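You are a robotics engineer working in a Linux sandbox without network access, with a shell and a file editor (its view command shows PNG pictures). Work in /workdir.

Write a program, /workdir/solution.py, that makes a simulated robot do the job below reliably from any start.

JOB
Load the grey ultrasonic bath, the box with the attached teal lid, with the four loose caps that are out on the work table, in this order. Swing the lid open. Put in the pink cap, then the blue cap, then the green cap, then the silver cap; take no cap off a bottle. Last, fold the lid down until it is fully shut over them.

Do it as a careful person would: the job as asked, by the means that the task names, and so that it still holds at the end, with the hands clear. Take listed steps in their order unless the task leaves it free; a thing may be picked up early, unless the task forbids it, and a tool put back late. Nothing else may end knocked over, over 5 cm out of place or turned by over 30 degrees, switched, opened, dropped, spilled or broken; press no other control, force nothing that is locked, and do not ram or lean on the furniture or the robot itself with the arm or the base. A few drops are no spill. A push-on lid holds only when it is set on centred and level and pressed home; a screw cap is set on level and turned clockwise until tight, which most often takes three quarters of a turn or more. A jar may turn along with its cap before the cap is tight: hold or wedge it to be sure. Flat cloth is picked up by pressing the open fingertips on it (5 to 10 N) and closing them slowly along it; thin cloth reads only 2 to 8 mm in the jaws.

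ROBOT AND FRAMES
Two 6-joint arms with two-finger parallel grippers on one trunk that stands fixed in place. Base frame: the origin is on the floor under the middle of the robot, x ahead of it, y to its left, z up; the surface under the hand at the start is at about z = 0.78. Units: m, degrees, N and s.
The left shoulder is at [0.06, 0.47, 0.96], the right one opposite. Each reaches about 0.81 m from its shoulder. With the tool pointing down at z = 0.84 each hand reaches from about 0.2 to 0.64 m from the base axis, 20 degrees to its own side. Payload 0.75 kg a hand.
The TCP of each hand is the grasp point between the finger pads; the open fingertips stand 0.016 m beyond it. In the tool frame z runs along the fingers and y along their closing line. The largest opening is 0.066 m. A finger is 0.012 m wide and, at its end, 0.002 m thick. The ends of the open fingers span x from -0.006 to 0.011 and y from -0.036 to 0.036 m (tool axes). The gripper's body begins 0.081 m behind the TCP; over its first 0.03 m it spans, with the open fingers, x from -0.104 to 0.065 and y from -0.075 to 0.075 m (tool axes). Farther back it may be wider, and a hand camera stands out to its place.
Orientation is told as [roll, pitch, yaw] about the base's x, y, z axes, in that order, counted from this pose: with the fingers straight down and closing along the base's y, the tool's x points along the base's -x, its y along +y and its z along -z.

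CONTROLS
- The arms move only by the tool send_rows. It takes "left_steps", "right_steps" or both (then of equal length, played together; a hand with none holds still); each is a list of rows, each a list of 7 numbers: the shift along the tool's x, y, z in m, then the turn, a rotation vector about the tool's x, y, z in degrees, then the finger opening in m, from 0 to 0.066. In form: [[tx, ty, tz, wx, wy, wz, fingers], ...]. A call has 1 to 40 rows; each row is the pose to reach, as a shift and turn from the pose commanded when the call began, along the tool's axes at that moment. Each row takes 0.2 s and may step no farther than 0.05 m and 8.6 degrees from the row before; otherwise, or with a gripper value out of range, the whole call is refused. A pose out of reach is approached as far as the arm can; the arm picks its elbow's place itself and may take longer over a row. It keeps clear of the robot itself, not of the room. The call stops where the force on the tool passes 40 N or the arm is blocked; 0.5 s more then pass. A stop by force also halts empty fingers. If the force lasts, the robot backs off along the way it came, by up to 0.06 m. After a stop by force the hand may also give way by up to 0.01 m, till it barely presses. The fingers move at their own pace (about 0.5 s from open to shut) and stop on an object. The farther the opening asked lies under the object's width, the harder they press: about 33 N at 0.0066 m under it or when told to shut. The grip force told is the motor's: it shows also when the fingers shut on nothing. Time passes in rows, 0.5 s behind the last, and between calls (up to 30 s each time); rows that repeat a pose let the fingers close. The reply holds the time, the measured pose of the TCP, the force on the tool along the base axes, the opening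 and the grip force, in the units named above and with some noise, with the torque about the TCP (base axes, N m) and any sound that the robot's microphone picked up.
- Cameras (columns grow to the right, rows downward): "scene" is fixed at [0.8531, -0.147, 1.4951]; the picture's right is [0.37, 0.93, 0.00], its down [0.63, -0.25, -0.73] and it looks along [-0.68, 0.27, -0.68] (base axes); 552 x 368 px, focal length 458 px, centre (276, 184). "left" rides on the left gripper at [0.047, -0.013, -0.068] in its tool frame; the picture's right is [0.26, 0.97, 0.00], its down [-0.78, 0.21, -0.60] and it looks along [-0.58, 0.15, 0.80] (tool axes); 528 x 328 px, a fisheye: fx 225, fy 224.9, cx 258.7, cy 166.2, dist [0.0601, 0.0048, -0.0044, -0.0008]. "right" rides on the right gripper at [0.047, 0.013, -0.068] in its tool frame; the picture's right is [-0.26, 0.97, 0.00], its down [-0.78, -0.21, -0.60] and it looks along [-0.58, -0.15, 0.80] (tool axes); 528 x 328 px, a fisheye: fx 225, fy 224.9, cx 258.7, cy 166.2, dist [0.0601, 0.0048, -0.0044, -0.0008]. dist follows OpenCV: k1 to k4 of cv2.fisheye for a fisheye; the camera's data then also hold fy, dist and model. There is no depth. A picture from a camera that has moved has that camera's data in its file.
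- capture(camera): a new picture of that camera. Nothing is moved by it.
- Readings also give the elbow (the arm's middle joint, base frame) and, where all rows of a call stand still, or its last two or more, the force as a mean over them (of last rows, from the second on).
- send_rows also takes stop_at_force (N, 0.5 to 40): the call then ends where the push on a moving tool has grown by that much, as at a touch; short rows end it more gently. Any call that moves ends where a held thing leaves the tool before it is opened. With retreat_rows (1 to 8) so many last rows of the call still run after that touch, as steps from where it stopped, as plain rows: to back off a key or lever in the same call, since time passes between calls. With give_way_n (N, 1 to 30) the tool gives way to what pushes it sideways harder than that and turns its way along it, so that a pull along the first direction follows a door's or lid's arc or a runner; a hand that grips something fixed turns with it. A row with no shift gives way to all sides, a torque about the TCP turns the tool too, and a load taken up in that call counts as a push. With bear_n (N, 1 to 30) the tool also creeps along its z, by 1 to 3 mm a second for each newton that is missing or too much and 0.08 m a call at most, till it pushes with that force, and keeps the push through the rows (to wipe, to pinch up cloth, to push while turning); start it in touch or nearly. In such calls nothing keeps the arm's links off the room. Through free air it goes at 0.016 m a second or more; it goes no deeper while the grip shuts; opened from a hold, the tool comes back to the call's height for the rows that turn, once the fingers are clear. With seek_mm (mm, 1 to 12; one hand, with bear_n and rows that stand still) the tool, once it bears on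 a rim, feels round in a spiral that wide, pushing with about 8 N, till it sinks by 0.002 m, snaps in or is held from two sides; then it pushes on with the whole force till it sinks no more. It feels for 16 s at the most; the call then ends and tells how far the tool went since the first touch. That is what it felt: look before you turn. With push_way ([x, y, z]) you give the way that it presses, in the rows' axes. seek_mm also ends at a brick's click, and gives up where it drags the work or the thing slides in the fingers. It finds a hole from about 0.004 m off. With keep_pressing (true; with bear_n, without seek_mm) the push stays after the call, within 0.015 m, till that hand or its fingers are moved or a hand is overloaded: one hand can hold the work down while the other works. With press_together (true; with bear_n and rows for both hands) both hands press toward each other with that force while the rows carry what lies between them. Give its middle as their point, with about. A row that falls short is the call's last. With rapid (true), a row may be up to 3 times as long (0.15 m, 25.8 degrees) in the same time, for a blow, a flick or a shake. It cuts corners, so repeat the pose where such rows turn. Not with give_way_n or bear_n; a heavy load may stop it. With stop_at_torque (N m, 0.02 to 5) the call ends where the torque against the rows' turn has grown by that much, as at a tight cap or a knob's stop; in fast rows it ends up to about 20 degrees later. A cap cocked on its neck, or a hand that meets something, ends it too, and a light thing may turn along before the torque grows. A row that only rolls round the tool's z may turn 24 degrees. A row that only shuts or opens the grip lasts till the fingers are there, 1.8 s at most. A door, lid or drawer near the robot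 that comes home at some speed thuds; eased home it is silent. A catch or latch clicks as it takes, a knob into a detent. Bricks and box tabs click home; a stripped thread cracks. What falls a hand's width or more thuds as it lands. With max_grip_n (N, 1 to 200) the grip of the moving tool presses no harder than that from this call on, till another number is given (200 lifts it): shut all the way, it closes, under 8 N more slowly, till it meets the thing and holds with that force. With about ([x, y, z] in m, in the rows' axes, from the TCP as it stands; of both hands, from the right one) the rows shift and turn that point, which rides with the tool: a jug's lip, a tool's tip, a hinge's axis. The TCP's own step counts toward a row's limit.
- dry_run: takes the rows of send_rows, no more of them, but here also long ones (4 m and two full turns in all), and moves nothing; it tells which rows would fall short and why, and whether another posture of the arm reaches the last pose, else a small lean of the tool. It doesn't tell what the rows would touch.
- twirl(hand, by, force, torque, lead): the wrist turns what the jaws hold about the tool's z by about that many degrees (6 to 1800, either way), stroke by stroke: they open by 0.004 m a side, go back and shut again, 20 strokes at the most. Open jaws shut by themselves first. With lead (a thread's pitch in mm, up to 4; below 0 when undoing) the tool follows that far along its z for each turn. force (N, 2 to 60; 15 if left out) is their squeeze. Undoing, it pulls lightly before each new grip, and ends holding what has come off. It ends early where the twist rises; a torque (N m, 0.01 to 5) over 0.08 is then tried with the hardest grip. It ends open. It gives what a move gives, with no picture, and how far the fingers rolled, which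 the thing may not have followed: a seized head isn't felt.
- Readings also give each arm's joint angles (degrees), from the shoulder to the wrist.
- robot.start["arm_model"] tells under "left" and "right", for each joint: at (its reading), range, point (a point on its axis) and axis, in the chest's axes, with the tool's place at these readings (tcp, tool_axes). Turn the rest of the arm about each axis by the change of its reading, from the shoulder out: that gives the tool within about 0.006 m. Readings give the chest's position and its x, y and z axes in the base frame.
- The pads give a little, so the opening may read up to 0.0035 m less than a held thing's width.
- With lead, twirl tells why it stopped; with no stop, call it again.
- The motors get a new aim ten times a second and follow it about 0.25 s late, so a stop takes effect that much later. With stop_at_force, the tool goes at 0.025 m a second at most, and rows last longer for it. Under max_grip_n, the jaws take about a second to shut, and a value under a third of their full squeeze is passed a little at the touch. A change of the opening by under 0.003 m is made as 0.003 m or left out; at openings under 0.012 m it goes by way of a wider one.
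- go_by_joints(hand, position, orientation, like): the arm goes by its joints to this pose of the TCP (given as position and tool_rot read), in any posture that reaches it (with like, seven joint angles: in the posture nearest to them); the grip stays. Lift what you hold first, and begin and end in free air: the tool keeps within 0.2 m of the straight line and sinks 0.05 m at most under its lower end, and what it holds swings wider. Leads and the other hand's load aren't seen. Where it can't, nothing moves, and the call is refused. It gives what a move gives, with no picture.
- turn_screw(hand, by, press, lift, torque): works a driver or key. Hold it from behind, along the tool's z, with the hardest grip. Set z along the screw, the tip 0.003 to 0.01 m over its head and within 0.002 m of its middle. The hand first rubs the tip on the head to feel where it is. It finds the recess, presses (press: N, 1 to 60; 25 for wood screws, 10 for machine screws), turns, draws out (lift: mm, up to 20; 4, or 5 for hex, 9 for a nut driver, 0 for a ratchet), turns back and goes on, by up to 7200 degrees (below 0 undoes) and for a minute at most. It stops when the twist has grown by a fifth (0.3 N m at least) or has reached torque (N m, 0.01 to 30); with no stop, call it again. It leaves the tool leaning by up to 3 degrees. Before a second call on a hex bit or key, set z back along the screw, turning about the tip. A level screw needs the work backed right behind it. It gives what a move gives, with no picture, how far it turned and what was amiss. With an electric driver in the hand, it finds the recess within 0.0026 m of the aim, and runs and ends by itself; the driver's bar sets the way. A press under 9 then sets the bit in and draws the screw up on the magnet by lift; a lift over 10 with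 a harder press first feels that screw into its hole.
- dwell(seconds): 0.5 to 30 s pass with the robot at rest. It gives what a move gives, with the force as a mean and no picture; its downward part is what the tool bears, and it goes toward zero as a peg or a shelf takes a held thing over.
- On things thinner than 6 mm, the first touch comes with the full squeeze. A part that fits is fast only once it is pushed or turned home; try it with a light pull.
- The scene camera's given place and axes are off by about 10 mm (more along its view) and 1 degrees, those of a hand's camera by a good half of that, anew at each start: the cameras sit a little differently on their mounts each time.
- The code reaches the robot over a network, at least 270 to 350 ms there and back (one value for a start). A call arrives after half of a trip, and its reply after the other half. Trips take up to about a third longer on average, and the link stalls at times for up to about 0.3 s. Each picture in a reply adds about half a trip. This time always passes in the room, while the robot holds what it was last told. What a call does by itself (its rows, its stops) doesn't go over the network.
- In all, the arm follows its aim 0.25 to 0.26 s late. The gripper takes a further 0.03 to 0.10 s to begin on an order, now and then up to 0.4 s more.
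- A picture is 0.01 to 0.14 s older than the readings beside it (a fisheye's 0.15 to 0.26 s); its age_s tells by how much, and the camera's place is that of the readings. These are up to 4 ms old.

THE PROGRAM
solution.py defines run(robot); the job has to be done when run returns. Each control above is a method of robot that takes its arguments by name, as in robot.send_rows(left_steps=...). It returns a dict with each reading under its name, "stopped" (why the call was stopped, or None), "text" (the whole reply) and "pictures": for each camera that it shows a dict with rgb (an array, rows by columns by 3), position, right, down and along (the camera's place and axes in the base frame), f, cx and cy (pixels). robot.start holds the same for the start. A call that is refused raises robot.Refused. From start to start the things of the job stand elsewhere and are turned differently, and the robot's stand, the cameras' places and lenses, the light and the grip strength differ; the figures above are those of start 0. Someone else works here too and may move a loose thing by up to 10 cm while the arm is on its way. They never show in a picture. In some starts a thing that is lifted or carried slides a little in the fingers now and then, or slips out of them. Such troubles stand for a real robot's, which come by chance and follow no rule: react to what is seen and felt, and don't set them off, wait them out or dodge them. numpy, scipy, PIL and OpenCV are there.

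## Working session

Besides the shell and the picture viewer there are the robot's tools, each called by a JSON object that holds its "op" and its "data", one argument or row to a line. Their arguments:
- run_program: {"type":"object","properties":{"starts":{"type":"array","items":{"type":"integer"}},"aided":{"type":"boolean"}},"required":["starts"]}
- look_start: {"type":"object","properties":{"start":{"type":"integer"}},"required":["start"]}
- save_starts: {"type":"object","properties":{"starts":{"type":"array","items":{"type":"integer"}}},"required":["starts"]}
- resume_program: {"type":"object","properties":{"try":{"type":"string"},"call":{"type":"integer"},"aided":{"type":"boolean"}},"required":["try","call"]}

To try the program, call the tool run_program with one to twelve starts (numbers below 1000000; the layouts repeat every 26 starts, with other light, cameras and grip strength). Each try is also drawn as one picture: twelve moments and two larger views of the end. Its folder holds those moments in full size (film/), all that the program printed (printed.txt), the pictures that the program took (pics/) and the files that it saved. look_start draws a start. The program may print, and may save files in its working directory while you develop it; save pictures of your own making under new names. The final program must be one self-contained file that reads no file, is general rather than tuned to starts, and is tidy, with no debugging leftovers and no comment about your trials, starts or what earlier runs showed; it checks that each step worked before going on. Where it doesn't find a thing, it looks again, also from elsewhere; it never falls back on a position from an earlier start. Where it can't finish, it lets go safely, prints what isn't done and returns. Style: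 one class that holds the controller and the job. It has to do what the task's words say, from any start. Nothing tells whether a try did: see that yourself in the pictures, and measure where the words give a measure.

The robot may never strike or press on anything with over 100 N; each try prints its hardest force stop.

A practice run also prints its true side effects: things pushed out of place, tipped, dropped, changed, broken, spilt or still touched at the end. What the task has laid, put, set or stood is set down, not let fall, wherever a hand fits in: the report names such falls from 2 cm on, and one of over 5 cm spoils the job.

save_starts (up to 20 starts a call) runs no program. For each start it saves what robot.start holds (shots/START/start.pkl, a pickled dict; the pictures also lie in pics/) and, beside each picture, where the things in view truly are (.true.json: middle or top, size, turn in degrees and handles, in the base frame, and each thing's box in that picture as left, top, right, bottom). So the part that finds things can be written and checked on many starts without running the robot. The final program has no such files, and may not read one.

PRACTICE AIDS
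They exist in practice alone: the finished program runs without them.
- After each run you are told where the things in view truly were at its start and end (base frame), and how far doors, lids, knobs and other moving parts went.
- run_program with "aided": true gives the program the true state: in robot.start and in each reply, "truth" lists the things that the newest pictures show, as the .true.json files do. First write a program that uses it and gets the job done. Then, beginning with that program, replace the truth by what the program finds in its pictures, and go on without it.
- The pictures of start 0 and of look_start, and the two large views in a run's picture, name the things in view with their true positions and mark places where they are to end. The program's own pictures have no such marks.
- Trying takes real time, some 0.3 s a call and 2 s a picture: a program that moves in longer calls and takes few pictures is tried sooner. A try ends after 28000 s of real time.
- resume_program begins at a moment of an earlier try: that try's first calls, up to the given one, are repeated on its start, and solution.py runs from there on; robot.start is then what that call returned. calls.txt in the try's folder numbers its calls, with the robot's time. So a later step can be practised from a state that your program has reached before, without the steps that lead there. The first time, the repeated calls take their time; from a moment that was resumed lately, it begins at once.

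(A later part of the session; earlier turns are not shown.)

```bash
cd /workdir && sed -n 420,860p core.py
```

```text
        spots = vector(*np.meshgrid(np.arange(0.3, 0.6, 0.01), np.arange(-0.4, 0.4, 0.01)), TABLE)
        pixels = self.pixels(view, spots)
        seen = pick(colours, pixels)[pick(view.valid, pixels)]
        if len(seen) < 50:
            seen = colours[view.valid]
        seen = seen[norm(seen[:, :2]) <= max(0.2, np.percentile(norm(seen[:, :2]), 20))]
        return np.median(seen[seen[:, 2] > np.percentile(seen[:, 2], 75) - 0.4], 0)

    def camera_pose(self, view, state):
        error = state[..., MOUNT[view.camera]]
        p = view.p + error[..., :3]
        R = turn(X, error[..., 3]) @ turn(Y, error[..., 4]) @ turn(Z, error[..., 5]) @ view.R
        if view.camera in HANDS:
            tool, axes = self.part_pose("fingers", state, view)
            return tool + apply(axes, p), axes @ R
        return p, R

    def part_pose(self, part, state, view=None):
        """The frame of the lid, of the fingers in a view, or of a cap."""
        if part == "lid":
            return lid_pose(state)
        if part == "fingers":
            joints = view.joints + state[..., OFFSETS[view.camera]] + state[..., PLAY]
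            return forward(view.camera, joints)[:2]
        return self.cap_pose(part, state[..., CAP[part]], self.caps[part])

    @staticmethod
    def cap_pose(name, place, rest):
        radius, half = CAP_SIZE[name]
        height = rest.floor + (radius if rest.lying else half)
        return (vector(place[..., X], place[..., Y], height),
                turn(Z, place[..., 2]) @ turn(Y, rest.lying * np.pi / 2))

    def pixels(self, view, points):
        p, R = self.camera_pose(view, self.state)
        return project(view.lens, (points - p) @ R)

    def part_pixels(self, view, part, state, points):
        """Pixels of points on a part, for one state or for many."""
        p, R = self.camera_pose(view, state)
        origin, axes = self.part_pose(part, state, view)
        shift = apply(back(R), origin - p)[..., None, :]
        return project(view.lens, points @ (back(axes) @ R) + shift)

    def outline(self, view, part, state):
        origin, axes = self.part_pose(part, state, view)
        eye = axes.T @ (self.camera_pose(view, state)[0] - origin)
        if part == "lid":
            return lid_outline(eye)
        if part == "fingers":
            return fingers_outline(eye, view.gap)
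        points, outward = cap_outline(eye, *CAP_SIZE[part])
        return points[:24], outward[:24]

    def match(self, view, part, tries=1500):
        """Among the states that the filter allows, the one whose outline suits the picture best."""
        root = np.linalg.cholesky(self.covariance)
        if part == "lid":
            angles = np.linspace(0, 2 * np.pi, 32, endpoint=False)
            ring = vector(np.cos(angles), np.sin(angles), 0.0)
            ring /= np.abs(ring).max(1, keepdims=True)
            layers = [(LID_CENTRE + ring * (LID_HALF - depth), LID_CENTRE + ring * (LID_HALF + depth))
                      for depth in (0.004, 0.012, 0.03)]
        else:
            points, outward = self.outline(view, part, self.state)
            layers = [(points - depth * outward, points + depth * outward) for depth in (0.001, 0.002)]
        inner, outer = (np.vstack(side) for side in zip(*layers))

        def cost(draws):
            states = self.state + draws @ root.T
            inside, outside = (pick(view.kinds[part], self.part_pixels(view, part, states, points))
                               for points in (inner, outer))
            misses = 0.5 * (inside == -1) + 0.5 * (outside == 1) - (inside == 1) * (outside == -1)
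            return misses.mean(1) + 0.001 * dot(draws, draws)

        draws = self.rng.normal(size=(tries, len(self.state))) * self.rng.uniform(0, 1.5, (tries, 1))
        return self.state + root @ evolve(self.rng, cost, draws, 0.5, rounds=9)[0]

    def fuse(self, view, part, state, reaches, least, surprise):
        """Fit a part's outline to the picture's edges, beginning at this state. The filter takes
        the fit if at least that share of the outline is met and it isn't too surprising."""
        prior = np.linalg.inv(self.covariance)
        nudges = np.vstack([np.zeros(len(state)), 1e-6 * np.eye(len(state))])
        for reach in reaches:
            points, outward = self.outline(view, part, state)
            pixels = self.part_pixels(view, part, state, points)
            normals = unit(self.part_pixels(view, part, state, points + 1e-4 * outward) - pixels)
            offsets, found = find_edges(view, part, pixels, normals, reach)
            if found.sum() < 6:
                return False
            edges = (pixels + offsets[:, None] * normals)[found]
            for _ in range(3):
                errors = dot(self.part_pixels(view, part, state + nudges, points[found]) - edges,
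                             normals[found])
                slopes = (errors[1:] - errors[0]) / 1e-6
                weights = 1 / (1 + (3 * errors[0] / reach) ** 2)
                information = prior + (slopes * weights) @ slopes.T
                pull = prior @ (self.state - state) - slopes @ (weights * errors[0])
                state = state + np.linalg.solve(information, pull)
        met = (np.abs(errors[0]) < 1.2).sum() / len(points)
        change = state - self.state
        self.note = (part, round(float(met), 2), round(float(change @ prior @ change), 1))
        if met < least or change @ prior @ change > surprise:
            return False
        if part == "lid" and (self.lid_misfit(view, state) > 0.2 or self.grazes(view, state)):
            return False
        covariance = np.linalg.inv(information)
        self.state, self.covariance = state, (covariance + covariance.T) / 2
        return True

    def lid_misfit(self, view, state):
        """The share of the lid's face where the picture clearly shows something else."""
        grid = vector(*np.meshgrid(np.linspace(-0.9, 0.9, 12), np.linspace(-0.9, 0.9, 8)), 0.0)
        face = LID_CENTRE + LID_HALF * grid.reshape(-1, 3)
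        origin, axes = lid_pose(state)
        face = face[self.in_sight(self.camera_pose(view, state)[0], origin + face @ axes.T, state, False)]
        return (pick(view.kinds["lid"], self.part_pixels(view, "lid", state, face)) == -1).sum() / 96

    def grazes(self, view, state):
        return lid_slant(state, self.camera_pose(view, state)[0]) < 0.33

    def see_lid(self, view):
        """Update the bath and its lid from a view; if they aren't where they were, search anew."""
        reaches = (8, 5, 3, 2)
        if not self.bath_known:
            state = self.face_handle(view, self.match(view, "lid", 6000))
            self.bath_known = self.fuse(view, "lid", state, reaches, 0.45, 50)
            return self.bath_known
        if self.fuse(view, "lid", self.match(view, "lid"), reaches, 0.2, 50):
            return True
        if self.grazes(view, self.state) or self.lid_misfit(view, self.state) < 0.3:
            return False
        before = self.covariance.copy()
        for doubt in (LID_MOVED_DOUBT, BATH_MOVED_DOUBT):
            self.forget(BATH_AND_LID, doubt)
            if self.fuse(view, "lid", self.match(view, "lid", 6000), reaches, 0.5, 25):
                return True
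        self.covariance = before
        return False

    def face_handle(self, view, state):
        """The shut lid looks alike after half a turn: take the heading where its dark bar is."""
        states = np.array([state, state])
        states[:, 2] = (state[2] + np.array([0, np.pi]) + np.pi) % (2 * np.pi) - np.pi
        bar = BAR + vector(np.linspace(-0.8, 0.8, 9) * BAR_HALF, 0, 0)
        darkest = cv2.erode(view.smooth[..., 1], np.ones((7, 7), np.uint8))
        return states[pick(darkest, self.part_pixels(view, "lid", states, bar)).mean(1).argmin()]

    def in_sight(self, eye, points, state=None, with_lid=True):
        """Whether the lines from the eye to the points pass the bath's walls and its lid."""
        state = self.state if state is None else state
        origin, bath = vector(state[X], state[Y], 0.0), turn(Z, state[2])
        a, b = np.broadcast_arrays((eye - origin) @ bath, (points - origin) @ bath)
        with np.errstate(divide="ignore", invalid="ignore"):
            corner = np.r_[BODY_HALF + 0.002, RIM - 0.002]
            low, high = (-corner - a) / (b - a), (corner + [0, 0.012, 0] - a) / (b - a)
            enter, leave = np.minimum(low, high).max(-1), np.maximum(low, high).min(-1)
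            clear = (enter > leave) | (enter > 1) | (leave < 0)
            at_rim = a + (b - a) * high[..., 2:]
            clear |= ((np.abs(at_rim[..., :2]) < TANK_HALF) & (np.abs(b[..., :2]) < TANK_HALF)).all(-1)
            if with_lid:
                a, b = ((v - HINGE) @ turn(X, -state[LID]) - LID_CENTRE for v in (a, b))
                crossing = a + (b - a) * a[..., 2:] / (a - b)[..., 2:]
                clear &= (a[..., Z] * b[..., Z] > 0) | (np.abs(crossing) > LID_HALF).any(-1)
        return clear

    def spot_cap(self, view, name, rest, area):
        """The place in an area where a cap that rests like this suits the picture best; its score."""
        eye, axes = self.camera_pose(view, self.state)
        kind = view.kinds[name]

        def cost(places):
            centre, R = self.cap_pose(name, places, rest)
            points, outward = cap_outline(apply(back(R), eye - centre), *CAP_SIZE[name])
            rim, beyond, core = (project(view.lens, (centre[:, None] + local @ back(R) - eye) @ axes)
                                 for local in (points, points + 0.004 * outward, 0.55 * points))
            nx, ny = np.moveaxis(unit(beyond - rim), -1, 0)
            edge = dot(pick(view.edges, rim), vector(nx * nx - ny * ny, 2 * nx * ny))
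            filled = (pick(kind, core) == 1).mean(1)
            if name == "silver":
                plain = (pick(view.plain, rim) & pick(view.plain, beyond))
                return -np.where(plain, edge, 0.1).mean(1) * np.minimum(1.15 * filled, 1) ** 2
            return -(0.8 * edge.mean(1) + 0.2) * filled + 0.3 * (pick(kind, beyond[:, :24]) == 1).mean(1)

        count = int(np.prod(area[1] - area[0]) / 0.0012 ** 2)
        places = self.rng.uniform([*area[0], 0], [*area[1], np.pi], (count, 3))
        centres = self.cap_pose(name, places, rest)[0]
        pixels = self.pixels(view, centres)
        keep = pick(kind, pixels) == 1
        places, centres, pixels = places[keep], centres[keep], pixels[keep]
        keep = self.in_sight(eye, centres) & ((self.from_bath(centres) == 0) == (rest.floor == TANK_FLOOR))
        if not keep.any():
            return None, 0.0
        size = view.lens["f"] * CAP_SIZE[name][1] / np.median(norm(centres - eye))
        edges = view.edges * (view.plain if name == "silver" else kind == 1)[..., None]
        curved = (cv2.GaussianBlur(norm(edges), (0, 0), size)
                  - norm(cv2.GaussianBlur(edges, (0, 0), size)))
        places = places[keep][np.argsort(-pick(curved, pixels[keep]))[:15000]]
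        place, worst = evolve(self.rng, cost, places, np.array([0.002, 0.002, 0.4]), 5, 150)
        return place, -worst

    def from_bath(self, points):
        """The distance of points from the bath's footprint; zero over it."""
        local = (points[..., :2] - self.state[:2]) @ turn(Z, self.state[2])[:2, :2]
        return norm(np.maximum(np.abs(local) - BODY_HALF, 0))

    def see_cap(self, view, name):
        """Update a cap from a view: near its place if that is known, else wherever it may be."""
        cap, where = self.caps[name], CAP[name]
        if cap.known:
            areas = {cap.floor: self.state[where][:2] + [[-0.025], [0.025]]}
        else:
            areas = {TABLE: WORK_AREA}
            if name in self.over_tank:
                areas[TANK_FLOOR] = self.state[:2] + [[-0.08], [0.08]]
        eye, options = self.camera_pose(view, self.state)[0], []
        for floor, area in areas.items():
            for lying in (False, True):
                rest = SimpleNamespace(known=True, lying=lying, floor=floor)
                place, score = self.spot_cap(view, name, rest, area)
                if place is not None:
                    change = place - self.state[where]
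                    familiar = (rest == cap and norm(change[:2]) < 0.004
                                and not (lying and abs(np.sin(change[2])) > 0.25))
                    far = norm(eye - vector(*place[:2], floor)) > 0.25
                    score -= lying * (0.15 if far and name == "silver" else 0.05)
                    options.append((score + 0.1 * familiar, score, place, rest))
        _, score, place, rest = max(options, key=lambda option: option[0], default=(0, 0, None, None))
        self.score = score
        if score < (0.5 if name != "silver" else 0.36 if cap.known else 0.52):
            return False
        state = self.state.copy()
        place[2] -= np.pi * np.round((place[2] - state[where][2]) / np.pi)
        state[where] = place if rest.lying else [*place[:2], state[where][2]]
        self.caps[name] = rest
        if cap == rest:
            self.covariance[where, where] += np.diag([0.0004, 0.0004, 0.05]) ** 2
            if self.fuse(view, name, state, (3, 2), 0.4, 14):
                return True
        self.state = state
        self.forget(where, CAP_DOUBT)
        self.fuse(view, name, state, (3, 2), 0.4, 14)
        return True

    def trace_cord(self, view):
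        """Note where thin dark things, such as the bath's cord, lie on the table."""
        green = view.smooth[..., 1]
        around = cv2.morphologyEx(green, cv2.MORPH_CLOSE, np.ones((17, 17), np.uint8))
        pixels = self.pixels(view, TABLE_GRID)
        shown = pick(view.valid & (around > 50), pixels)
        shown &= self.in_sight(self.camera_pose(view, self.state)[0], TABLE_GRID)
        self.cord[shown] = pick(green < 0.4 * around, pixels)[shown]
        self.cord_distance = distance_transform_edt(~self.cord, GRID_STEP)

    def from_cord(self, points):
        return pick(self.cord_distance, (points[..., :2] - WORK_AREA[0]) / GRID_STEP)

    def cap_centre(self, name):
        return self.part_pose(name, self.state)[0]

    def capture(self, camera):
        return self.prepare(camera, self.robot.capture(camera=camera)["pictures"][camera])

    def look(self, camera, sought=()):
        """Take a picture and update the bath, the caps of known place and the sought ones."""
        view = self.capture(camera)
        self.seen = {"lid"} if self.see_lid(view) else set()
        for name, cap in self.caps.items():
            wanted = (cap.known or name in sought) and (name, camera) != ("silver", "scene")
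            if self.bath_known and wanted and self.see_cap(view, name):
                self.seen.add(name)
        self.trace_cord(view)
        return self.seen

    # ------------------------------------------------------------------------ planning

    def clearances(self, hand, q, gap, lid, skip):
        """The arm's least distance from each thing in the room, for poses q and lid angles."""
        p, R, elbow = forward(hand, q)
        centres, radii = hand_spheres(hand, gap)
        if self.held or "load" in skip:
            centres, radii = np.vstack([centres, CAP_GRIP]), np.r_[radii, 0.0125]
        wrist = (p - WRIST * R[..., Z])[..., None, :]
        forearm = wrist + np.linspace(0.15, 0.9, 5)[:, None] * (elbow[..., None, :] - wrist)
        points = np.concatenate([p[..., None, :] + centres @ back(R), forearm], -2)
        radii = np.r_[radii, np.full(5, 0.035)].astype(np.float32)
        tips = (norm(points - p[..., None, :]).reshape(-1, len(radii))[0] < 0.06).astype(np.float32)
        room = list(np.moveaxis(points, -1, 0).astype(np.float32))
        local = (points - vector(*self.state[:2], 0.0)) @ turn(Z, self.state[2])
        x, y, z = bath = list(np.moveaxis(local, -1, 0).astype(np.float32))
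        lid = lid[..., None].astype(np.float32)
        dy, dz = y - float(HINGE[Y]), z - RIM
        on_lid = [x, dy * np.cos(lid) - dz * np.sin(lid), dy * np.sin(lid) + dz * np.cos(lid)]

        tank = box_distance([x, y], (0, 0), TANK_HALF - TANK_CORNER) - TANK_CORNER
        body = box_distance(bath, (0, 0.001, 0), (*(BODY_HALF + 0.001), RIM))
        post = [np.abs(x)] + on_lid[1:]
        things = {
            "table": z - TABLE + tips * ("floor" in skip),
            "clutter": box_distance(room, (1.17, 0, 0), (0.5, 1, 1.015)),
            "robot": box_distance(room, (0, 0, 0), (0.2, 1, 0.9)),
            "walls": np.maximum(body, -tank),
            "button": box_distance(bath, (0.042, -0.06, 0.836), (0.012, 0.008, 0.012)),
            "hinges": box_distance(bath, HINGE + [0, 0.002, -0.004], (0.062, 0.008, 0.01)),
            "lid": box_distance(on_lid, LID_CENTRE, LID_HALF),
            "posts": box_distance(post, (BAR_HALF, BAR[Y], 0.017), (BAR_RADIUS, BAR_RADIUS, 0.012)),
            "bar": box_distance(on_lid, BAR, (BAR_HALF, BAR_RADIUS, BAR_RADIUS)) + tips * ("bar" in skip)}
        for name, cap in self.caps.items():
            if cap.known and name not in skip:
                cx, cy, cz = self.cap_centre(name).tolist()
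                radius, half = CAP_SIZE[name]
                across = np.hypot(room[X] - cx, room[Y] - cy)
                size = (half, radius) if cap.lying else (radius, half)
                things[name] = box_distance([across, z], (0, cz), size) + 0.006 * (cap.floor > TABLE)
        if self.stance[OTHER[hand]] is not None and "other hand" not in skip:
            tool, axes, _ = forward(OTHER[hand], self.stance[OTHER[hand]])
            things["other hand"] = np.minimum.reduce([
                box_distance(np.moveaxis(((points - tool) @ axes).astype(np.float32), -1, 0), *box)
                for box in HAND_BOXES])
        return np.stack([(distance - radii).min(-1) for distance in things.values()], -1)

    def move_cost(self, hand, q, gap, lid=None, skip=(), wanted=0.014):
        """How near the joints' limits and the things about each of these joint paths comes."""
        lid = np.broadcast_to(self.state[LID] if lid is None else lid, q.shape[:2])
        read = q - self.state[OFFSETS[hand]]
        excess = np.maximum(LOWEST - read, read - HIGHEST).max(1)
        jumps = (np.abs(np.diff(q, axis=1)) > 60 * DEG).any((1, 2))
        cost = (np.maximum(excess / (5 * DEG) + 1.5, 0) ** 2).sum(1)
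        cost += (np.maximum(46 * DEG - read[..., 2].min(1), 0) / (8 * DEG)) ** 2
        cost += UNSAFE * ((excess > 0).any(1) + jumps)
        near = np.nonzero((excess < 3 * DEG).all(1))[0]
        cost += 10 * UNSAFE
        for some in np.array_split(near, len(near) // 100 + 1):
            if len(some):
                free = self.clearances(hand, q[some], gap, lid[some], skip).min(1)
                cost[some] += ((np.maximum(wanted - free, 0) * 3.5 / wanted) ** 2).sum(1)
                cost[some] += UNSAFE * ((free < 0.002).any(1) - 10)
        return cost

    def search(self, hand, shape, ranges, gap, skip=(), wanted=0.014, tries=2500):
        """The best move of a kind. shape turns rows of parameters into the tool's positions and
        orientations along the move, the lid's angles with them and a cost of its own."""
        low, high = np.array(ranges, float).T

        def cost(rows):
            p, R, lid, extra = shape(rows)
            return self.move_cost(hand, inverse(hand, p, R), gap, lid, skip, wanted) + extra

        move = SimpleNamespace(hand=hand, shape=shape, weigh=cost, bounds=(low, high), gap=gap)
        self.improve(move, self.rng.uniform(low, high, (tries, len(low))), 0.25, 12)
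        return move

    def improve(self, move, population, spread, rounds):
        low, high = move.bounds
        move.choice, move.cost = evolve(self.rng, move.weigh, population, spread * (high - low),
                                        rounds, 160, move.bounds)
        p, R = move.shape(move.choice[None])[:2]
        move.path = inverse(move.hand, p[0], R[0])

    def refresh(self, move):
        """Fit a move to the newest estimate; whether it is still safe."""
        self.improve(move, move.choice[None], 0.0, 0)
        if move.cost >= UNSAFE:
            self.improve(move, move.choice[None], 0.03, 4)
        return move.cost < UNSAFE

    def plan_view(self, hand, targets, distance, tried):
        """A pose whose camera looks at these points from about so far, above the fingertips, and
        which is unlike the tried ones. Several points span a face, which is seen squarely."""
        sight = np.array([-np.sin(18 * DEG), 0, np.cos(18 * DEG)])
        now = self.true_joints(hand)

        def shape(rows):
            R = aimed(*rows.T[:3])
            eye = targets.mean(0) - rows[:, 3:] * (R @ sight)
            p = eye - R @ self.mounts[hand]
            q = inverse(hand, p, R)
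            extra = 30 * (1 - self.in_sight(eye[:, None], targets).mean(1))
            extra += ((rows[:, 3] - distance) / 0.03) ** 2 + 0.3 * norm(q - now)
            if len(targets) > 1:
                face = unit(np.cross(targets[1] - targets[0], targets[2] - targets[0]))
                extra += 150 * np.maximum(0.72 - np.abs(R @ sight @ face), 0) ** 2
            for posture in tried:
                extra += 8 * np.exp(-(norm((q - posture) * [2, 2, 1.5, 1, 1, 0.6]) / (75 * DEG)) ** 2)
            return p[:, None], R[:, None], None, extra

        ranges = [(-np.pi, np.pi), (-60 * DEG, 60 * DEG), (-55 * DEG, 55 * DEG),
                  (distance - 0.04, distance + 0.1)]
        return self.search(hand, shape, ranges, WIDE_OPEN, ("other hand",), wanted=0.06)

    def plan_leg(self, hand, hold, end):
        """Pinch the lid by its bar or its edge, swing it to an angle and back away from it.
        The tool may roll round the bar and lean about its closing line on the way."""
        point, reach, rolls = LID_HOLDS[hold]
        along = np.r_[0, 0, np.linspace(0, 1, 9), 1, 1]
        backing = np.r_[0.055, 0.025, np.zeros(9), 0.025, 0.055][:, None]

        def shape(rows):
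            flip, slide, roll, last_roll, lean, last_lean = rows.T[:, :, None]
            lid = self.state[LID] + along * (end - self.state[LID])
            origin, axes = lid_pose(vector(*self.state[BATH], lid))
            R = (axes @ turn(X, -roll - along * (last_roll - roll))
                 @ turn(Y, lean + along * (last_lean - lean)) @ turn(Z, np.pi * flip.round()) @ DOWN)
            p = origin + apply(axes, point + vector(slide, 0, 0)) - R @ LID_GRIP - backing * R[..., Z]
            extra = (last_roll - roll) ** 2 + ((last_lean - lean) / (25 * DEG)) ** 2
            if hold == "bar":
                extra += (slide / reach) ** 2 + (lean ** 2 + last_lean ** 2) / (35 * DEG) ** 2
            else:
                extra += ((np.abs(slide) - reach) / 0.025) ** 2 + (lean ** 2 + last_lean ** 2) / 2
            return p, R, lid, extra[:, 0]

        ranges = [(0, 1), (-reach, reach), rolls, rolls] + 2 * [(-90 * DEG, 90 * DEG)]
        move = self.search(hand, shape, ranges, LID_GAP, (hold,), tries=6000)
        move.hold, move.end = hold, end
        return move

    def plan_swing(self, end):
        """The legs that bring the lid to an angle: one hand's, or, where the raised bar is out of
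        reach, a leg at the bar and one at the edge, with a handover between them."""
        start = self.state[LID]
        holds = list(LID_HOLDS) if min(start, end) > LID_STAYS else ["bar"]
        options = [[self.plan_leg(hand, hold, end)] for hand in HANDS for hold in holds]
        if min(legs[0].cost for legs in options) > HANDOVER_COST and abs(end - start) > 70 * DEG:
            first, second = ("bar", "edge") if end > start else ("edge", "bar")
            for middle in HANDOVER_ANGLES:
                for hand in HANDS:
                    leg = self.plan_leg(hand, first, middle)
                    self.state[LID], self.stance[hand] = middle, leg.path[-3]
                    options.append([leg, self.plan_leg(OTHER[hand], second, end)])
                    self.state[LID], self.stance[hand] = start, None
        costs = [sum(leg.cost for leg in legs) if len(legs) == 1
                 else max(leg.cost for leg in legs) + HANDOVER_COST for legs in options]
        self.note = [([(l.hand, l.hold, round(l.end / DEG), round(l.cost, 1), l.choice[1].round(3), (l.choice[2:] / DEG).round()) for l in legs]) for legs, c in zip(options, costs) if c < 60]
        if min(costs) >= UNSAFE:
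            raise RuntimeError("no safe way to swing the lid")
        return options[np.argmin(costs)]

    def plan_pick(self, hand, name, best_lean=0.0):
        """Come down on a cap, if possible with the lean at which it is to be set down."""
        backing = np.array([0.07, 0.045, 0.02, 0.0])[:, None]
        gap = 2 * CAP_SIZE[name][0] + 0.018
```

```bash
cd /workdir && sed -n 860,1400p core.py
```

```text
        gap = 2 * CAP_SIZE[name][0] + 0.018

        def shape(rows):
            heading, lean, side, upward = rows.T
            centre, axes = self.part_pose(name, self.state)
            if self.caps[name].lying:
                along = self.state[CAP[name]][2]
                heading = along + np.pi * ((heading - along) / np.pi).round()
            R = aimed(heading, lean, side)
            grip = centre + [0, 0, 0.001 if self.caps[name].lying else 0.0055]
            away = unit(vector(0, 0, upward) - (1 - upward[:, None]) * R[..., Z])
            p = (grip - R @ CAP_GRIP)[:, None] + backing * away[:, None]
            extra = (side / (5 * DEG)) ** 2 + (lean / (45 * DEG)) ** 2 + upward ** 2
            for across in (-0.45 * gap, 0.45 * gap):
                extra += 3 * np.exp(-(self.from_cord(grip + across * R[..., Y]) / 0.008) ** 2)
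            if not self.caps[name].lying:
                extra += ((lean - best_lean) / (15 * DEG)) ** 2
            return p, R[:, None], None, extra

        ranges = [(-np.pi, np.pi), (-55 * DEG, 55 * DEG), (-15 * DEG, 15 * DEG), (0, 1)]
        return self.search(hand, shape, ranges, gap, (name, "floor"))

    def plan_put(self, hand, name, hold=None, taker=None):
        """Set a cap down in the tank, or on the table for a taker. hold is its centre and axis in
        the tool; without it, the cap is taken to be upright in the fingers however they lean."""
        floor = TABLE if taker else TANK_FLOOR
        radius, half = CAP_SIZE[name]
        rising = np.array([0.105, 0.08, 0.06, 0.04, 0.02, 0.0])[:, None]
        others = [self.cap_centre(other) for other, cap in self.caps.items()
                  if cap.known and cap.floor == floor and other != name]

        def shape(rows):
            x, y, height, heading, lean, side, upward = rows.T
            R = aimed(heading, lean, side)
            if hold is None:
                offset, upright = R @ CAP_GRIP - [0, 0, 0.0055], np.cos(side)
            else:
                offset, upright = R @ hold[0], np.minimum(np.abs((R @ hold[1])[:, Z]), 1)
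            centre = vector(x, y, floor + height + half * upright + radius * np.sqrt(1 - upright ** 2))
            extra = (height / 0.005) ** 2
            if not self.caps[name].lying:
                extra += np.minimum(np.arccos(upright) / (12 * DEG), 4) ** 2
            if floor == TANK_FLOOR:
                extra += 2 * np.exp(-(x / 0.022) ** 2) + 1.5 * np.exp(-(y / 0.012) ** 2)
                centre = centre @ turn(Z, self.state[2]).T + vector(*self.state[:2], 0.0)
            else:
                stretch = norm((centre - SHOULDER[taker])[:, :2])
                extra += (np.maximum(stretch - 0.54, 0) / 0.02) ** 2
                extra += 20 * np.exp(-(self.from_cord(centre) / 0.025) ** 2)
                extra += 20 * np.exp(-(self.from_bath(centre) / 0.04) ** 2)
            for other in others:
                apart = norm((centre - other)[:, :2])
                extra += 4 * np.exp(-(apart / (0.03 if floor == TANK_FLOOR else 0.06)) ** 2)
                extra += (np.maximum(0.029 - apart, 0) / 0.0015) ** 2
            away = vector(0, 0, upward) - (1 - upward[:, None]) * R[..., Z]
            p = (centre - offset)[:, None] + rising * (away / away[:, 2:])[:, None]
            tips = p[:, -1, Z] + (R @ [PAD_X, 0, 0.016])[:, Z] - floor
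            return p, R[:, None], None, extra + UNSAFE * (tips < 0.004)

        area = [(-0.052, 0.052), (-0.022, 0.022)] if floor == TANK_FLOOR else [(0.29, 0.55), (-0.25, 0.25)]
        ranges = area + [(0.001, 0.012), (-np.pi, np.pi), (-55 * DEG, 55 * DEG), (-35 * DEG, 35 * DEG), (0, 1)]
        move = self.search(hand, shape, ranges, 2 * radius + 0.007, (name, "floor", "load"), tries=8000)
        move.floor, move.taker = floor, taker
        return move

    def hold_of(self, name, q, hand):
        """A cap's centre and axis in the tool once the fingers have shut on it at these joints."""
        p, R, _ = forward(hand, q)
        centre, axes = self.part_pose(name, self.state)
        return (centre - p) @ R * [1, 0, 1], unit(axes[:, Z] @ R * [1, 0, 1])

    def plan_transfer(self, name, may_relay):
        """How to pick a cap and where to put it: into the tank, or, if no hand can do both well,
        on the table for the hand that reaches best into the tank."""
        puts = {hand: self.plan_put(hand, name) for hand in HANDS}
        picks = {hand: self.plan_pick(hand, name, puts[hand].choice[4]) for hand in HANDS}
        options = []
        for hand in HANDS:
            if max(picks[hand].cost, puts[hand].cost) < UNSAFE:
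                put = self.plan_put(hand, name, self.hold_of(name, picks[hand].path[-1], hand))
                options.append((picks[hand].cost + put.cost, picks[hand], put))
        taker = min(HANDS, key=lambda hand: puts[hand].cost)
        relay_cost = puts[taker].cost + RELAY_COST
        if may_relay and all(option[0] > relay_cost for option in options):
            giver = min(HANDS, key=lambda hand: picks[hand].cost)
            take = self.plan_pick(giver, name, self.plan_put(giver, name, taker=taker).choice[4])
            put = self.plan_put(giver, name, self.hold_of(name, take.path[-1], giver), taker)
            options.append((relay_cost + take.cost + put.cost / 2, take, put))
        options = [option for option in options if max(option[1].cost, option[2].cost) < UNSAFE]
        return min(options, key=lambda option: option[0])[1:] if options else None

    def plan_route(self, hand, goal):
        """Joint angles that lead through free air from where the arm is to the goal."""
        start = self.true_joints(hand)
        shares = np.linspace(0, 1, 9)[1:, None]

        def corners(rows):
            thirds = np.linspace(start, goal, 4)
            return thirds + np.pad(rows.reshape(-1, 2, 6), ((0, 0), (1, 1), (0, 0)))

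        def cost(rows):
            a = corners(rows)
            path = (a[:, :-1, None] + shares * np.diff(a, axis=1)[:, :, None]).reshape(len(a), -1, 6)[:, :-1]
            free = self.clearances(hand, path, self.opening(hand), np.array(self.state[LID]), ())
            read = a[:, 1:3] - self.state[OFFSETS[hand]]
            beyond = np.maximum(np.maximum(LOWEST - read, read - HIGHEST), 0).sum((1, 2))
            crowding = (np.maximum(0.04 - free, 0) / 0.01) ** 2
            return (crowding.sum(2).mean(1) + crowding.max((1, 2)) + norm(rows) + 1000 * beyond
                    + UNSAFE * (free[:, 2:-2].min((1, 2)) < 0.005))

        straight = np.zeros((1, 12))
        if cost(straight)[0] < 1.5:
            return goal[None]
        spread = np.tile([10, 14, 14, 20, 15, 30], 2) * DEG
        for tries in (100, 600):
            detours = self.rng.normal(size=(tries, 12)) * spread * self.rng.uniform(0, 1.5, (tries, 1))
            best, worst = evolve(self.rng, cost, np.vstack([straight, detours]), spread / 2, 6, 50)
            if worst < 10:
                break
        if worst >= UNSAFE:
            raise RuntimeError(f"no free way for the {hand} arm")
        return corners(best[None])[0, 1:]

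    # ------------------------------------------------------------------------ moving

    def read_joints(self, hand):
        return inverse(hand, *self.tool_reading(hand))

    def true_joints(self, hand):
        return self.read_joints(hand) + self.state[OFFSETS[hand]]

    def opening(self, hand):
        return self.reading[f"{hand}_finger_gap"]

    def drive(self, hand, path, pace, settle):
        """Send the rows for a path of true joint angles; whether they ran to their end. Each joint
        is led by the lag that friction gives it in its direction. What lag remains is learnt."""
        start = self.read_joints(hand)
        goals = paced(hand, np.vstack([start, path - self.state[OFFSETS[hand]]]), pace)
        lags = [start - self.command[hand]]
        for goal, step in zip(goals[1:], np.diff(goals, axis=0)):
            bounds = joint_lags(hand, goal) + self.extra_lag[hand]
            lags.append(np.clip(lags[-1] - 25 * step, *bounds))
        commands = subdivide(hand, goals - lags, 0.045, 8.2 * DEG)[1:]
        commands = np.vstack([commands] + settle * [commands[-1]])
        for part in np.array_split(commands, len(commands) // 40 + 1):
            origin, axes, _ = forward(hand, self.command[hand])
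            p, R, _ = forward(hand, part)
            turns = Rotation.from_matrix(axes.T @ R).as_rotvec(degrees=True)
            rows = np.c_[(p - origin) @ axes, turns, np.full(len(p), self.gap[hand])]
            self.reading = self.robot.send_rows(**{f"{hand}_steps": rows.tolist()})
            self.stance[hand] = self.true_joints(hand)
            if self.reading["stopped"]:
                self.command[hand] = self.read_joints(hand)
                self.adrift.add(hand)
                return False
            self.command[hand] = part[-1]
        lag = self.read_joints(hand) - commands[-1]
        surplus = ((bounds == lags[-1]) | [lag < bounds[0], lag > bounds[1]]) * (lag - bounds)
        if hand in self.adrift:
            self.command[hand] = self.command[hand] + 0.8 * surplus.sum(0)
        elif settle > 1:
            self.extra_lag[hand] = np.clip(self.extra_lag[hand] + 0.7 * surplus, -DEG, DEG)
        return True

    def follow(self, hand, path, pace=1.0, settle=1):
        """Go along a path; whether the arm got there. The joints' friction alone can set off the
        force stop, so after one the arm goes on more slowly, twice at the most."""
        for _ in range(3):
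            path = subdivide(hand, np.vstack([self.true_joints(hand), path]), 0.01, 2 * DEG)[1:]
            if self.drive(hand, path, pace, settle):
                return True
            if "force" not in self.reading["stopped"]:
                break
            nearest = norm(path - self.true_joints(hand)).argmin()
            path, pace = path[min(nearest + 1, len(path) - 1):], min(0.6 * pace, 0.3)
        return False

    def reach(self, hand, path, tolerance=0.0015):
        """Follow a short path slowly, then correct till the tool is at its end."""
        arrived = self.follow(hand, path, 0.4, settle=3)
        for _ in range(3):
            now = self.true_joints(hand)
            if not arrived or self.miss(hand, path[-1]) < tolerance:
                break
            goal = np.where(np.abs(path[-1:] - now) > 0.08 * DEG, path[-1:], now)
            arrived = self.follow(hand, goal, settle=3)
        return arrived and self.miss(hand, path[-1]) < tolerance + 0.005

    def miss(self, hand, q):
        return norm(forward(hand, self.true_joints(hand))[0] - forward(hand, q)[0])

    def grip(self, hand, gap, force=CAP_FORCE):
        """Move the fingers alone; gives the opening at which they come to rest."""
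        self.gap[hand] = gap
        rows = [[0, 0, 0, 0, 0, 0, gap]] * 2
        self.reading = self.robot.send_rows(**{f"{hand}_steps": rows}, max_grip_n=force)
        return self.opening(hand)

    def travel(self, hand, goal):
        return self.follow(hand, self.plan_route(hand, goal), 0.7 if self.held else 1.0)

    def park(self, hand):
        """Bring a hand to its place aside; there its commanded pose is known again after a stop."""
        joints = inverse(hand, PARKING[hand], DOWN)
        if self.stance[hand] is not None:
            for _ in range(3):
                if self.travel(hand, joints + self.state[OFFSETS[hand]]):
                    break
            else:
                raise RuntimeError(f"the {hand} arm is held up")
        if hand in self.adrift:
            self.reading = self.robot.go_by_joints(hand=hand, position=PARKING[hand].tolist(),
                                                   orientation=[0, 0, 0])
            self.command[hand] = joints
            self.adrift.discard(hand)
        self.stance[hand] = None

    def call_up(self, hand):
        """Make ready for this hand to work alone."""
        self.park(OTHER[hand])
        if hand in self.adrift:
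            self.park(hand)

    def back_out(self, move):
        """Leave along a move's way in, from wherever the hand has got to."""
        for _ in range(2):
            nearest = np.argmin([self.miss(move.hand, q) for q in move.path])
            if self.follow(move.hand, move.path[max(nearest - 1, 0)::-1], 0.5):
                return

    # ------------------------------------------------------------------------ the job

    def inspect(self, hands, targets, distance, tried, sought=()):
        """Look at these points with the better placed of the hands; gives what was seen.
        The posture is added to the tried ones."""
        move = min((self.plan_view(hand, targets, distance, tried) for hand in hands),
                   key=lambda move: move.cost + 3 * (self.stance[move.hand] is None))
        tried.append(move.path[0])
        if move.cost >= UNSAFE:
            return set()
        self.call_up(move.hand)
        self.gap[move.hand] = WIDE_OPEN
        self.travel(move.hand, move.path[0])
        return self.look(move.hand, sought)

    def inspect_lid(self, hands, tried, sought=()):
        origin, axes = lid_pose(self.state)
        corners = origin + (LID_CENTRE + LID_HALF * SQUARE) @ axes.T
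        return "lid" in self.inspect(hands, corners, 0.22, tried, sought)

    def calibrate(self):
        """Learn each camera's mount from the fingertips, find the bath, and learn each arm's
        errors from views of the lid in postures that differ as much as they can."""
        for hand in HANDS:
            self.park(hand)
        for hand in HANDS:
            for gap in (0.03, WIDE_OPEN):
                self.grip(hand, gap)
                view = self.capture(hand)
                self.fuse(view, "fingers", self.match(view, "fingers"), (5, 3, 2), 0.6, 30)
        self.look("scene", ("pink", "blue", "green"))
        for hand, ahead in zip(2 * HANDS, (0.42, 0.42, 0.52, 0.52)):
            if not self.bath_known:
                self.inspect([hand], [ahead, 0.05 * SIDE[hand], RIM] + 0.1 * SQUARE, 0.33, [])
        if not self.bath_known:
            raise RuntimeError("the bath was not found")
        for hand in HANDS:
            tried, good = [], 0
            while good < 5 and len(tried) < 9:
                good += self.inspect_lid([hand], tried, CAP_SIZE)
            if good < 3:
                raise RuntimeError(f"the {hand} camera did not make out the lid")

    def measure_lid(self):
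        """Find the lid's angle and the bath's place again after the lid was handled."""
        tried = []
        views = "lid" in self.look("scene")
        while views < 3 and len(tried) < 4:
            views += 2 * self.inspect_lid(HANDS, tried)
        if not views:
            raise RuntimeError("the lid was not seen")

    def lid_moved(self, angle, doubt):
        self.state[LID] = angle
        self.forget(slice(LID, LID + 1), [doubt])
        self.covariance[BATH, BATH] += np.diag([0.002, 0.002, 1.0 * DEG]) ** 2

    def take_lid(self, leg):
        """Pinch the lid at the beginning of a leg; whether it is held."""
        hand = leg.hand
        self.gap[hand] = WIDE_OPEN
        if not self.travel(hand, leg.path[0]):
            return False
        self.look(hand)
        self.grip(hand, LID_GAP)
        if self.refresh(leg) and self.reach(hand, leg.path[:2], 0.003) and self.reach(hand, leg.path[2:3]):
            width = self.grip(hand, 0.0, LID_FORCE)
            if width < 0.012 and (leg.hold == "edge" or width > 0.003):
                return True
        self.leave_lid(hand)
        return False

    def leave_lid(self, hand):
        self.grip(hand, LID_GAP - 0.004)
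        p, R, _ = forward(hand, self.true_joints(hand))
        path = inverse(hand, p - np.array([[0.025], [0.055]]) * R[:, Z], R)
        self.follow(hand, np.clip(path, LOWEST - 3 * DEG, HIGHEST + 3 * DEG), 0.4)

    def carry_lid(self, hand, path, end):
        """Swing the held lid along a path, and ease it through the last degrees to its end."""
        degrees = max(round(abs(end - self.state[LID]) / DEG), 12)
        path = resample(path, np.arange(len(path)), degrees + 1)
        arrived = (self.follow(hand, path[2:-8], 0.4, settle=0)
                   and self.follow(hand, path[-8:], 0.06 if end < LID_SHUT else 0.2))
        self.lid_moved(max(end, 0), (5 if arrived else 40) * DEG)
        return arrived

    def swing_lid(self, end):
        """One attempt to swing the lid to an angle."""
        for hand in HANDS:
            self.park(hand)
        start, holder = self.state[LID], None
        for leg in self.plan_swing(end):
            if holder:
                self.look("scene")
                leg = self.plan_leg(leg.hand, leg.hold, end)
            if leg.cost >= UNSAFE or not self.take_lid(leg):
                if holder:
                    self.carry_lid(holder.hand, holder.path[-3:1:-1], start)
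                break
            if holder:
                self.leave_lid(holder.hand)
                self.park(holder.hand)
            holder = leg
            if not self.carry_lid(leg.hand, leg.path[2:-2], leg.end):
                break
        if holder:
            self.leave_lid(holder.hand)

    def set_lid(self, end, done):
        """Swing the lid till the pictures show that it is where it should be."""
        for _ in range(4):
            if done(self.state[LID]):
                return
            self.swing_lid(end)
            self.measure_lid()
        if not done(self.state[LID]):
            raise RuntimeError(f"the lid stays at {self.state[LID] / DEG:.0f} degrees")

    def find_cap(self, name):
        """Search for a cap: from the fixed camera, then place by place, beginning where it was."""
        centre = vector(*self.state[:2], TABLE + 0.012)
        spots = [centre + turn(Z, self.state[2]) @ [x, y, 0]
                 for x, y in ((0.14, 0), (-0.14, 0), (0, 0.12), (0, -0.11))]
        spots += [vector(x, y, centre[Z]) for x in (0.31, 0.45, 0.58) for y in (-0.32, -0.17, 0.17, 0.32)]
        spots += [vector(0.31, 0.0, centre[Z])]
        spots.sort(key=lambda spot: norm(spot - self.cap_centre(name)))
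        if name in self.over_tank:
            spots.insert(0, centre + [0, 0, TANK_FLOOR - TABLE])
        if name in self.look("scene", [name]):
            return True
        tried = [[] for _ in spots]
        return any(name in self.inspect(HANDS, spot + 0.02 * SQUARE, distance, postures, [name])
                   for distance in (0.2, 0.16) for spot, postures in zip(spots, tried))

    def confirm_cap(self, name):
        """See a cap at its place, from elsewhere if need be; else the place is no longer known."""
        tried = []
        while name not in self.seen and len(tried) < 3:
            self.inspect(HANDS, self.cap_centre(name)[None], 0.16, tried)
        self.caps[name].known = name in self.seen

    def cap_stays(self, name, hand):
        """Look at a cap that is about to be taken; whether it still is about where it was."""
        before, lying = self.cap_centre(name), self.caps[name].lying
        if name not in self.look(hand):
            self.caps[name].known = False
            self.look(hand, [name])
        cap = self.caps[name]
        return cap.known and cap.lying == lying and norm(self.cap_centre(name) - before) < 0.012

    def holds_cap(self, hand, name):
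        return abs(self.opening(hand) - 2 * CAP_SIZE[name][0] + 0.001) < 0.005

    def pick_cap(self, name, move):
        """Take a cap and lift it; gives its hold in the tool, or None if it isn't held."""
        hand = move.hand
        self.call_up(hand)
        self.gap[hand] = move.gap
        if not (self.travel(hand, move.path[0]) and self.cap_stays(name, hand)):
            return None
        self.improve(move, move.choice[None], 0.03, 3)
        there = (move.cost < UNSAFE and self.reach(hand, move.path[:-1], 0.003)
                 and self.cap_stays(name, hand) and self.refresh(move) and self.reach(hand, move.path[-1:]))
        hold = self.hold_of(name, self.true_joints(hand), hand)
        if there:
            self.grip(hand, 0.0)
            self.caps[name].known = False
            if self.holds_cap(hand, name):
                self.held = (hand, name)
            else:
                self.grip(hand, move.gap)
        self.back_out(move)
        return hold if self.held else None

    def put_cap(self, name, move):
        """Carry the held cap to a place and set it down; whether it was let go there."""
        hand = move.hand
        if not (self.travel(hand, move.path[0]) and self.holds_cap(hand, name)):
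            return False
        self.look(hand)
        there = (self.refresh(move) and self.reach(hand, move.path[:3], 0.002)
                 and self.reach(hand, move.path[3:5], 0.002) and self.reach(hand, move.path[5:], 0.002))
        if there and self.holds_cap(hand, name):
            p, R, _ = forward(hand, self.true_joints(hand))
            self.grip(hand, move.gap)
            self.held = None
            self.state[CAP[name]][:2] = (p + R @ CAP_GRIP)[:2]
            self.forget(CAP[name], CAP_DOUBT)
            self.caps[name].known, self.caps[name].floor = True, move.floor
            if move.floor == TANK_FLOOR:
                self.over_tank.add(name)
        self.back_out(move)
        return not self.held

    def cap_lost(self, hand, name):
        """The cap has left the fingers: it is to be sought from below the hand."""
        self.held = None
        self.caps[name].known = False
        self.state[CAP[name]][:2] = self.tool_reading(hand)[0][:2]
        if self.from_bath(self.cap_centre(name)) < 0.07:
            self.over_tank.add(name)
        self.reading = self.robot.dwell(seconds=2)
        self.grip(hand, WIDE_OPEN)

    def deliver(self, name, put, hold):
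        """Set the held cap down as planned, trying other ways if that fails; then look at it."""
        hand = put.hand
        taker = put.taker
        for attempt in range(4):
            if not self.holds_cap(hand, name):
                self.cap_lost(hand, name)
                return
            if attempt:
                self.call_up(hand)
                put = self.plan_put(hand, name, hold, taker if attempt < 3 else hand)
            if put.cost < UNSAFE and self.put_cap(name, put):
                break
        else:
            raise RuntimeError(f"the {name} cap could not be set down")
        self.grip(hand, WIDE_OPEN)
        self.look(hand)
        self.confirm_cap(name)

    def load_cap(self, name):
        """Go on till the cap is seen in the tank, or was set down there and is seen nowhere else."""
        relays = 0
        for _ in range(12):
            found = self.caps[name].known or self.find_cap(name)
            if self.caps[name].floor == TANK_FLOOR:
                return
            if not found:
                raise RuntimeError(f"the {name} cap was not found")
            for hand in HANDS:
                self.park(hand)
            plan = self.plan_transfer(name, relays < 3)
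            if plan is None:
                self.caps[name].known = False
                continue
            take, put = plan
            hold = self.pick_cap(name, take)
            if hold is not None:
                relays += put.floor == TABLE
                self.deliver(name, put, hold)
        raise RuntimeError(f"the {name} cap could not be brought into the tank")

    def check_load(self):
        """Make sure that the caps are all still in the tank."""
        for name in [name for name, cap in self.caps.items() if cap.known and name not in self.seen]:
            self.confirm_cap(name)
            self.load_cap(name)

    def give_up(self):
        """Set down what is held, and take the hands away."""
        try:
            if self.held:
                hand, name = self.held
                self.put_cap(name, self.plan_put(hand, name, taker=hand))
            for hand in HANDS:
                if not self.held and self.gap[hand] == 0:
                    self.leave_lid(hand)
                self.park(hand)
        except (RuntimeError, self.robot.Refused) as error:
            print(f"The hands stay where they are: {error}")

    def run(self):
        steps = [("find the bath", self.calibrate),
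                 ("open the lid", lambda: self.set_lid(LID_OPEN, lambda angle: angle > LID_OPEN_ENOUGH))]
        steps += [(f"put in the {name} cap", lambda name=name: self.load_cap(name)) for name in CAP_SIZE]
        steps += [("check the load", self.check_load),
                  ("shut the lid", lambda: self.set_lid(LID_HOME, lambda angle: angle < LID_SHUT)),
                  ("clear the hands", lambda: [self.park(hand) for hand in HANDS])]
        for number, (_, step) in enumerate(steps):
            try:
                step()
            except (RuntimeError, self.robot.Refused) as error:
                self.give_up()
                print(f"Stopped: {error}. Not done: {', '.join(text for text, _ in steps[number:])}.")
                return
        print("The four caps are in the bath and its lid is shut.")


def run(robot):
    BathLoader(robot).run()
```

```bash
cd /workdir && cat devwrap.py && cat solution.py && ls runs | tail -20 && cat tr.sh anom.sh ed.py && cat rep.py
```

```text
import sys,os,time,pickle,traceback
sys.path.insert(0,'/workdir')
import numpy as np,cv2
import core
from core import *
np.set_printoptions(precision=3,suppress=True,linewidth=220)
def fmt(a):
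    if isinstance(a,SimpleNamespace):
        if hasattr(a,'cost'): return f"<{a.hand} {getattr(a,'hold','')} c={a.cost:.1f} {a.choice.round(3).tolist()}>"
        if hasattr(a,'camera'): return a.camera
        return str(vars(a))
    if isinstance(a,np.ndarray): return str(a.round(3).tolist()) if a.size<=6 else f'arr{a.shape}'
    if isinstance(a,(list,tuple)): return '['+', '.join(fmt(x) for x in a)+']'
    if callable(a): return 'fn'
    if isinstance(a,float): return f'{a:.4f}'
    if isinstance(a,dict): return str(list(a))
    return str(a)
class Proxy:
    def __init__(s,robot,dev): s._r=robot;s._d=dev;s.Refused=robot.Refused;s.start=robot.start;s.n=0;s.real={}
    def __getattr__(s,name):
        f=getattr(s._r,name)
        def g(**k):
            s.n+=1
            t=time.time();r=f(**k);s.real[name]=s.real.get(name,0)+time.time()-t
            if 't' in r: s._d.last=r
            if r.get('truth'): s._d.truth=r['truth']
            if r.get('stopped'): s._d.log(f'!! STOPPED {name}: {r["stopped"]}');print('stopped',s.n,r['stopped'][:90])
            txt=r.get('text','')
            for line in txt.split('\n'):
                if any(w in line.lower() for w in('sound','heard','short','reach','thud','click','left the','slid')): s._d.log('   ## '+line[:300]);r.get('stopped') or print(s.n,line[:100])
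            s._d.replies.append((s.n,name,k,{a:b for a,b in r.items() if a!='pictures'}))
            return r
        return g
class Dev(BathLoader):
    def __init__(s,robot):
        s.depth=0;s.f=open('trace.txt','w');s.t0=time.time();s.views=[];s.replies=[];s.truth=None;s.last=robot.start;s.notes=[]
        os.makedirs('ov',exist_ok=True)
        super().__init__(Proxy(robot,s))
    def log(s,t):
        s.f.write(f"{s.robot.n:4d} {s.last.get('t',0):6.1f} "+'  '*s.depth+t+'\n');s.f.flush()
    def capture(s,camera):
        v=super().capture(camera);s.view=v
        s.views.append(dict(n=s.robot.n,camera=camera,lens=v.lens,reading={k:x for k,x in s.reading.items() if k not in('pictures','text')},state=s.state.copy(),cov=s.covariance.copy(),caps={k:dict(vars(c)) for k,c in s.caps.items()},white=dict(s.white),truth=s.truth,held=s.held))
        return v
    def fuse(s,view,part,*a):
        s.note=None;r=super().fuse(view,part,*a);s.notes.append(f"{'+' if r else '-'}{s.note}");return r
    def see_cap(s,view,name):
        s.score=0;r=super().see_cap(view,name);s.notes.append(f"{name}:{s.score:.2f}");return r
    def look(s,camera,sought=()):
        s.notes=[];r=super().look(camera,sought);v=s.view
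        im=cv2.resize(v.lens['rgb'],None,fx=2,fy=2,interpolation=cv2.INTER_CUBIC)
        for part,col in [('lid',(255,0,0))]+[(n,(255,255,0) if n in r else (255,0,255)) for n,c in s.caps.items() if c.known]:
            pts,_=s.outline(v,part,s.state)
            for p in s.part_pixels(v,part,s.state,pts):
                if np.isfinite(p).all() and np.abs(p).max()<5000: cv2.circle(im,tuple(int(x) for x in (p*2+0.5).round()),1,col,-1)
        cv2.putText(im,f'{len(s.views)-1} {camera} #{s.robot.n}',(8,30),0,1,(255,0,0),2)
        cv2.imwrite(f'ov/{len(s.views)-1:03d}.jpg',im[...,::-1],[cv2.IMWRITE_JPEG_QUALITY,88])
        s.views[-1]['after']=s.state.copy();s.views[-1]['caps_after']={k:dict(vars(c)) for k,c in s.caps.items()}
        caps=' '.join(f"{n[0]}{'L' if c.lying else ''}{'T' if c.floor>TABLE else ''}({s.state[CAP[n]][0]:.3f},{s.state[CAP[n]][1]:.3f})" for n,c in s.caps.items() if c.known)
        s.log(f"look[{len(s.views)-1}] {camera} {sorted(r)} bath({s.state[0]:.4f},{s.state[1]:.4f},{s.state[2]/DEG:.1f}) lid {s.state[3]/DEG:.1f} {caps} | "+' '.join(s.notes).replace("'",'').replace(', ',','))
        return r
    def reach(s,hand,path,tolerance=0.0015):
        n=s.robot.n;r=super().reach(hand,path,tolerance)
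        d=forward(hand,s.true_joints(hand))[0]-forward(hand,path[-1])[0]
        s.log(f"reach {hand} -> {r} calls {s.robot.n-n} miss {(d*1000).round(1)}");return r
def wrap(name):
    f=getattr(BathLoader,name)
    def g(s,*a,**k):
        s.log(f"{name}({', '.join(fmt(x) for x in a)})");s.depth+=1;t=time.process_time()
        try: r=f(s,*a,**k)
        finally: s.depth-=1
        if r is not None: s.log(f"  = {fmt(r)}")
        return r
    setattr(Dev,name,g)
def quiet(name):
    f=getattr(BathLoader,name)
    def g(s,*a,**k):
        t=time.process_time();r=f(s,*a,**k)
        s.log(f"{name}({', '.join(fmt(x) for x in a)}) = {fmt(r)} [{time.process_time()-t:.1f}s]");return r
    setattr(Dev,name,g)
for n in 'calibrate measure_lid take_lid leave_lid carry_lid swing_lid set_lid find_cap confirm_cap check_load pick_cap put_cap cap_lost deliver load_cap give_up'.split(): wrap(n)
for n in 'plan_leg plan_pick plan_put plan_transfer grip cap_stays'.split(): quiet(n)
def run(robot):
    d=Dev(robot)
    try: d.run()
    except Exception: print(traceback.format_exc()[-1500:])
    finally:
        pickle.dump(d.views,open('views.pkl','wb'));pickle.dump(d.replies,open('replies.pkl','wb'))
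        print(f"calls {d.robot.n} t {d.last.get('t')} real {time.time()-d.t0:.0f} cpu {time.process_time():.0f}",{k:round(v) for k,v in d.robot.real.items()})
import sys
sys.path.insert(0, '/workdir')
from devwrap import run
011_start28
012_start6
012_start8
013_start0
014_start12
014_start2
014_start24
014_start3
015_start1
015_start10
015_start11
015_start13
015_start14
015_start15
015_start4
015_start5
015_start6
015_start7
015_start8
015_start9
#!/bin/bash
# short trace: no plan/grip details
grep -v "plan_put\|plan_pick\|  = \(True\|left\|right\)$\|cap_stays.*True\|grip(.*0.06\|put_cap\|deliver\|pick_cap\|= \[\[" $1/trace.txt | sed 's/ [pbgs]L\?T\?(0[^)]*)//g; s/\(pink\|blue\|green\|silver\):0.00//g; s/  */ /g' | cut -c1-${2:-200}
#!/bin/bash
for r in "$@"; do echo "== $r  relays $(grep -c 'plan_transfer' $r/trace.txt) putcosts $(grep -o 'deliver([a-z]*, <[a-z]*  c=[0-9.]*' $r/trace.txt | sed 's/.*c=//' | tr '\n' ' ')"; grep -- "-(lid,0.[4-9]\|##\|STOP\|False\|find_cap\|lost\|give_up\|None$" $r/trace.txt | sed 's/ [pbgs]L\?T\?(0[^)]*)//g; s/\(pink\|blue\|green\|silver\):0.00//g; s/  */ /g' | cut -c1-170; done
class Ed:
    def __init__(s,f='core.py'): s.f=f;s.s=open(f).read()
    def rep(s,a,b,n=1):
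        assert s.s.count(a)==n,(a,s.s.count(a));s.s=s.s.replace(a,b)
    def between(s,a,b,new):
        i=s.s.index(a);j=s.s.index(b,i+1);s.s=s.s[:i]+new+s.s[j:]
    def save(s): open(s.f,'w').write(s.s)
import sys,pickle,numpy as np
from core import *
np.set_printoptions(precision=3,suppress=True,linewidth=220)
R=pickle.load(open(sys.argv[1]+'/replies.pkl','rb'))
a,b=int(sys.argv[2]),int(sys.argv[3])
for n,name,k,r in R:
    if a<=n<=b and name!='capture':
        for h in HANDS:
            if h+'_steps' in k or k.get('hand')==h:
                rows=np.array(k.get(h+'_steps',[[0]*7]))
                print(n,name,h,len(rows),'t',r['t'],'pos',r[h+'_position'],'F',r[h+'_contact_force'],'gap',r[h+'_finger_gap'],'q',r[h+'_joint angles'],r['stopped'] and 'STOP')
                if len(sys.argv)>4: print(rows);print(r['text'][:1500] if r['stopped'] else '')
```

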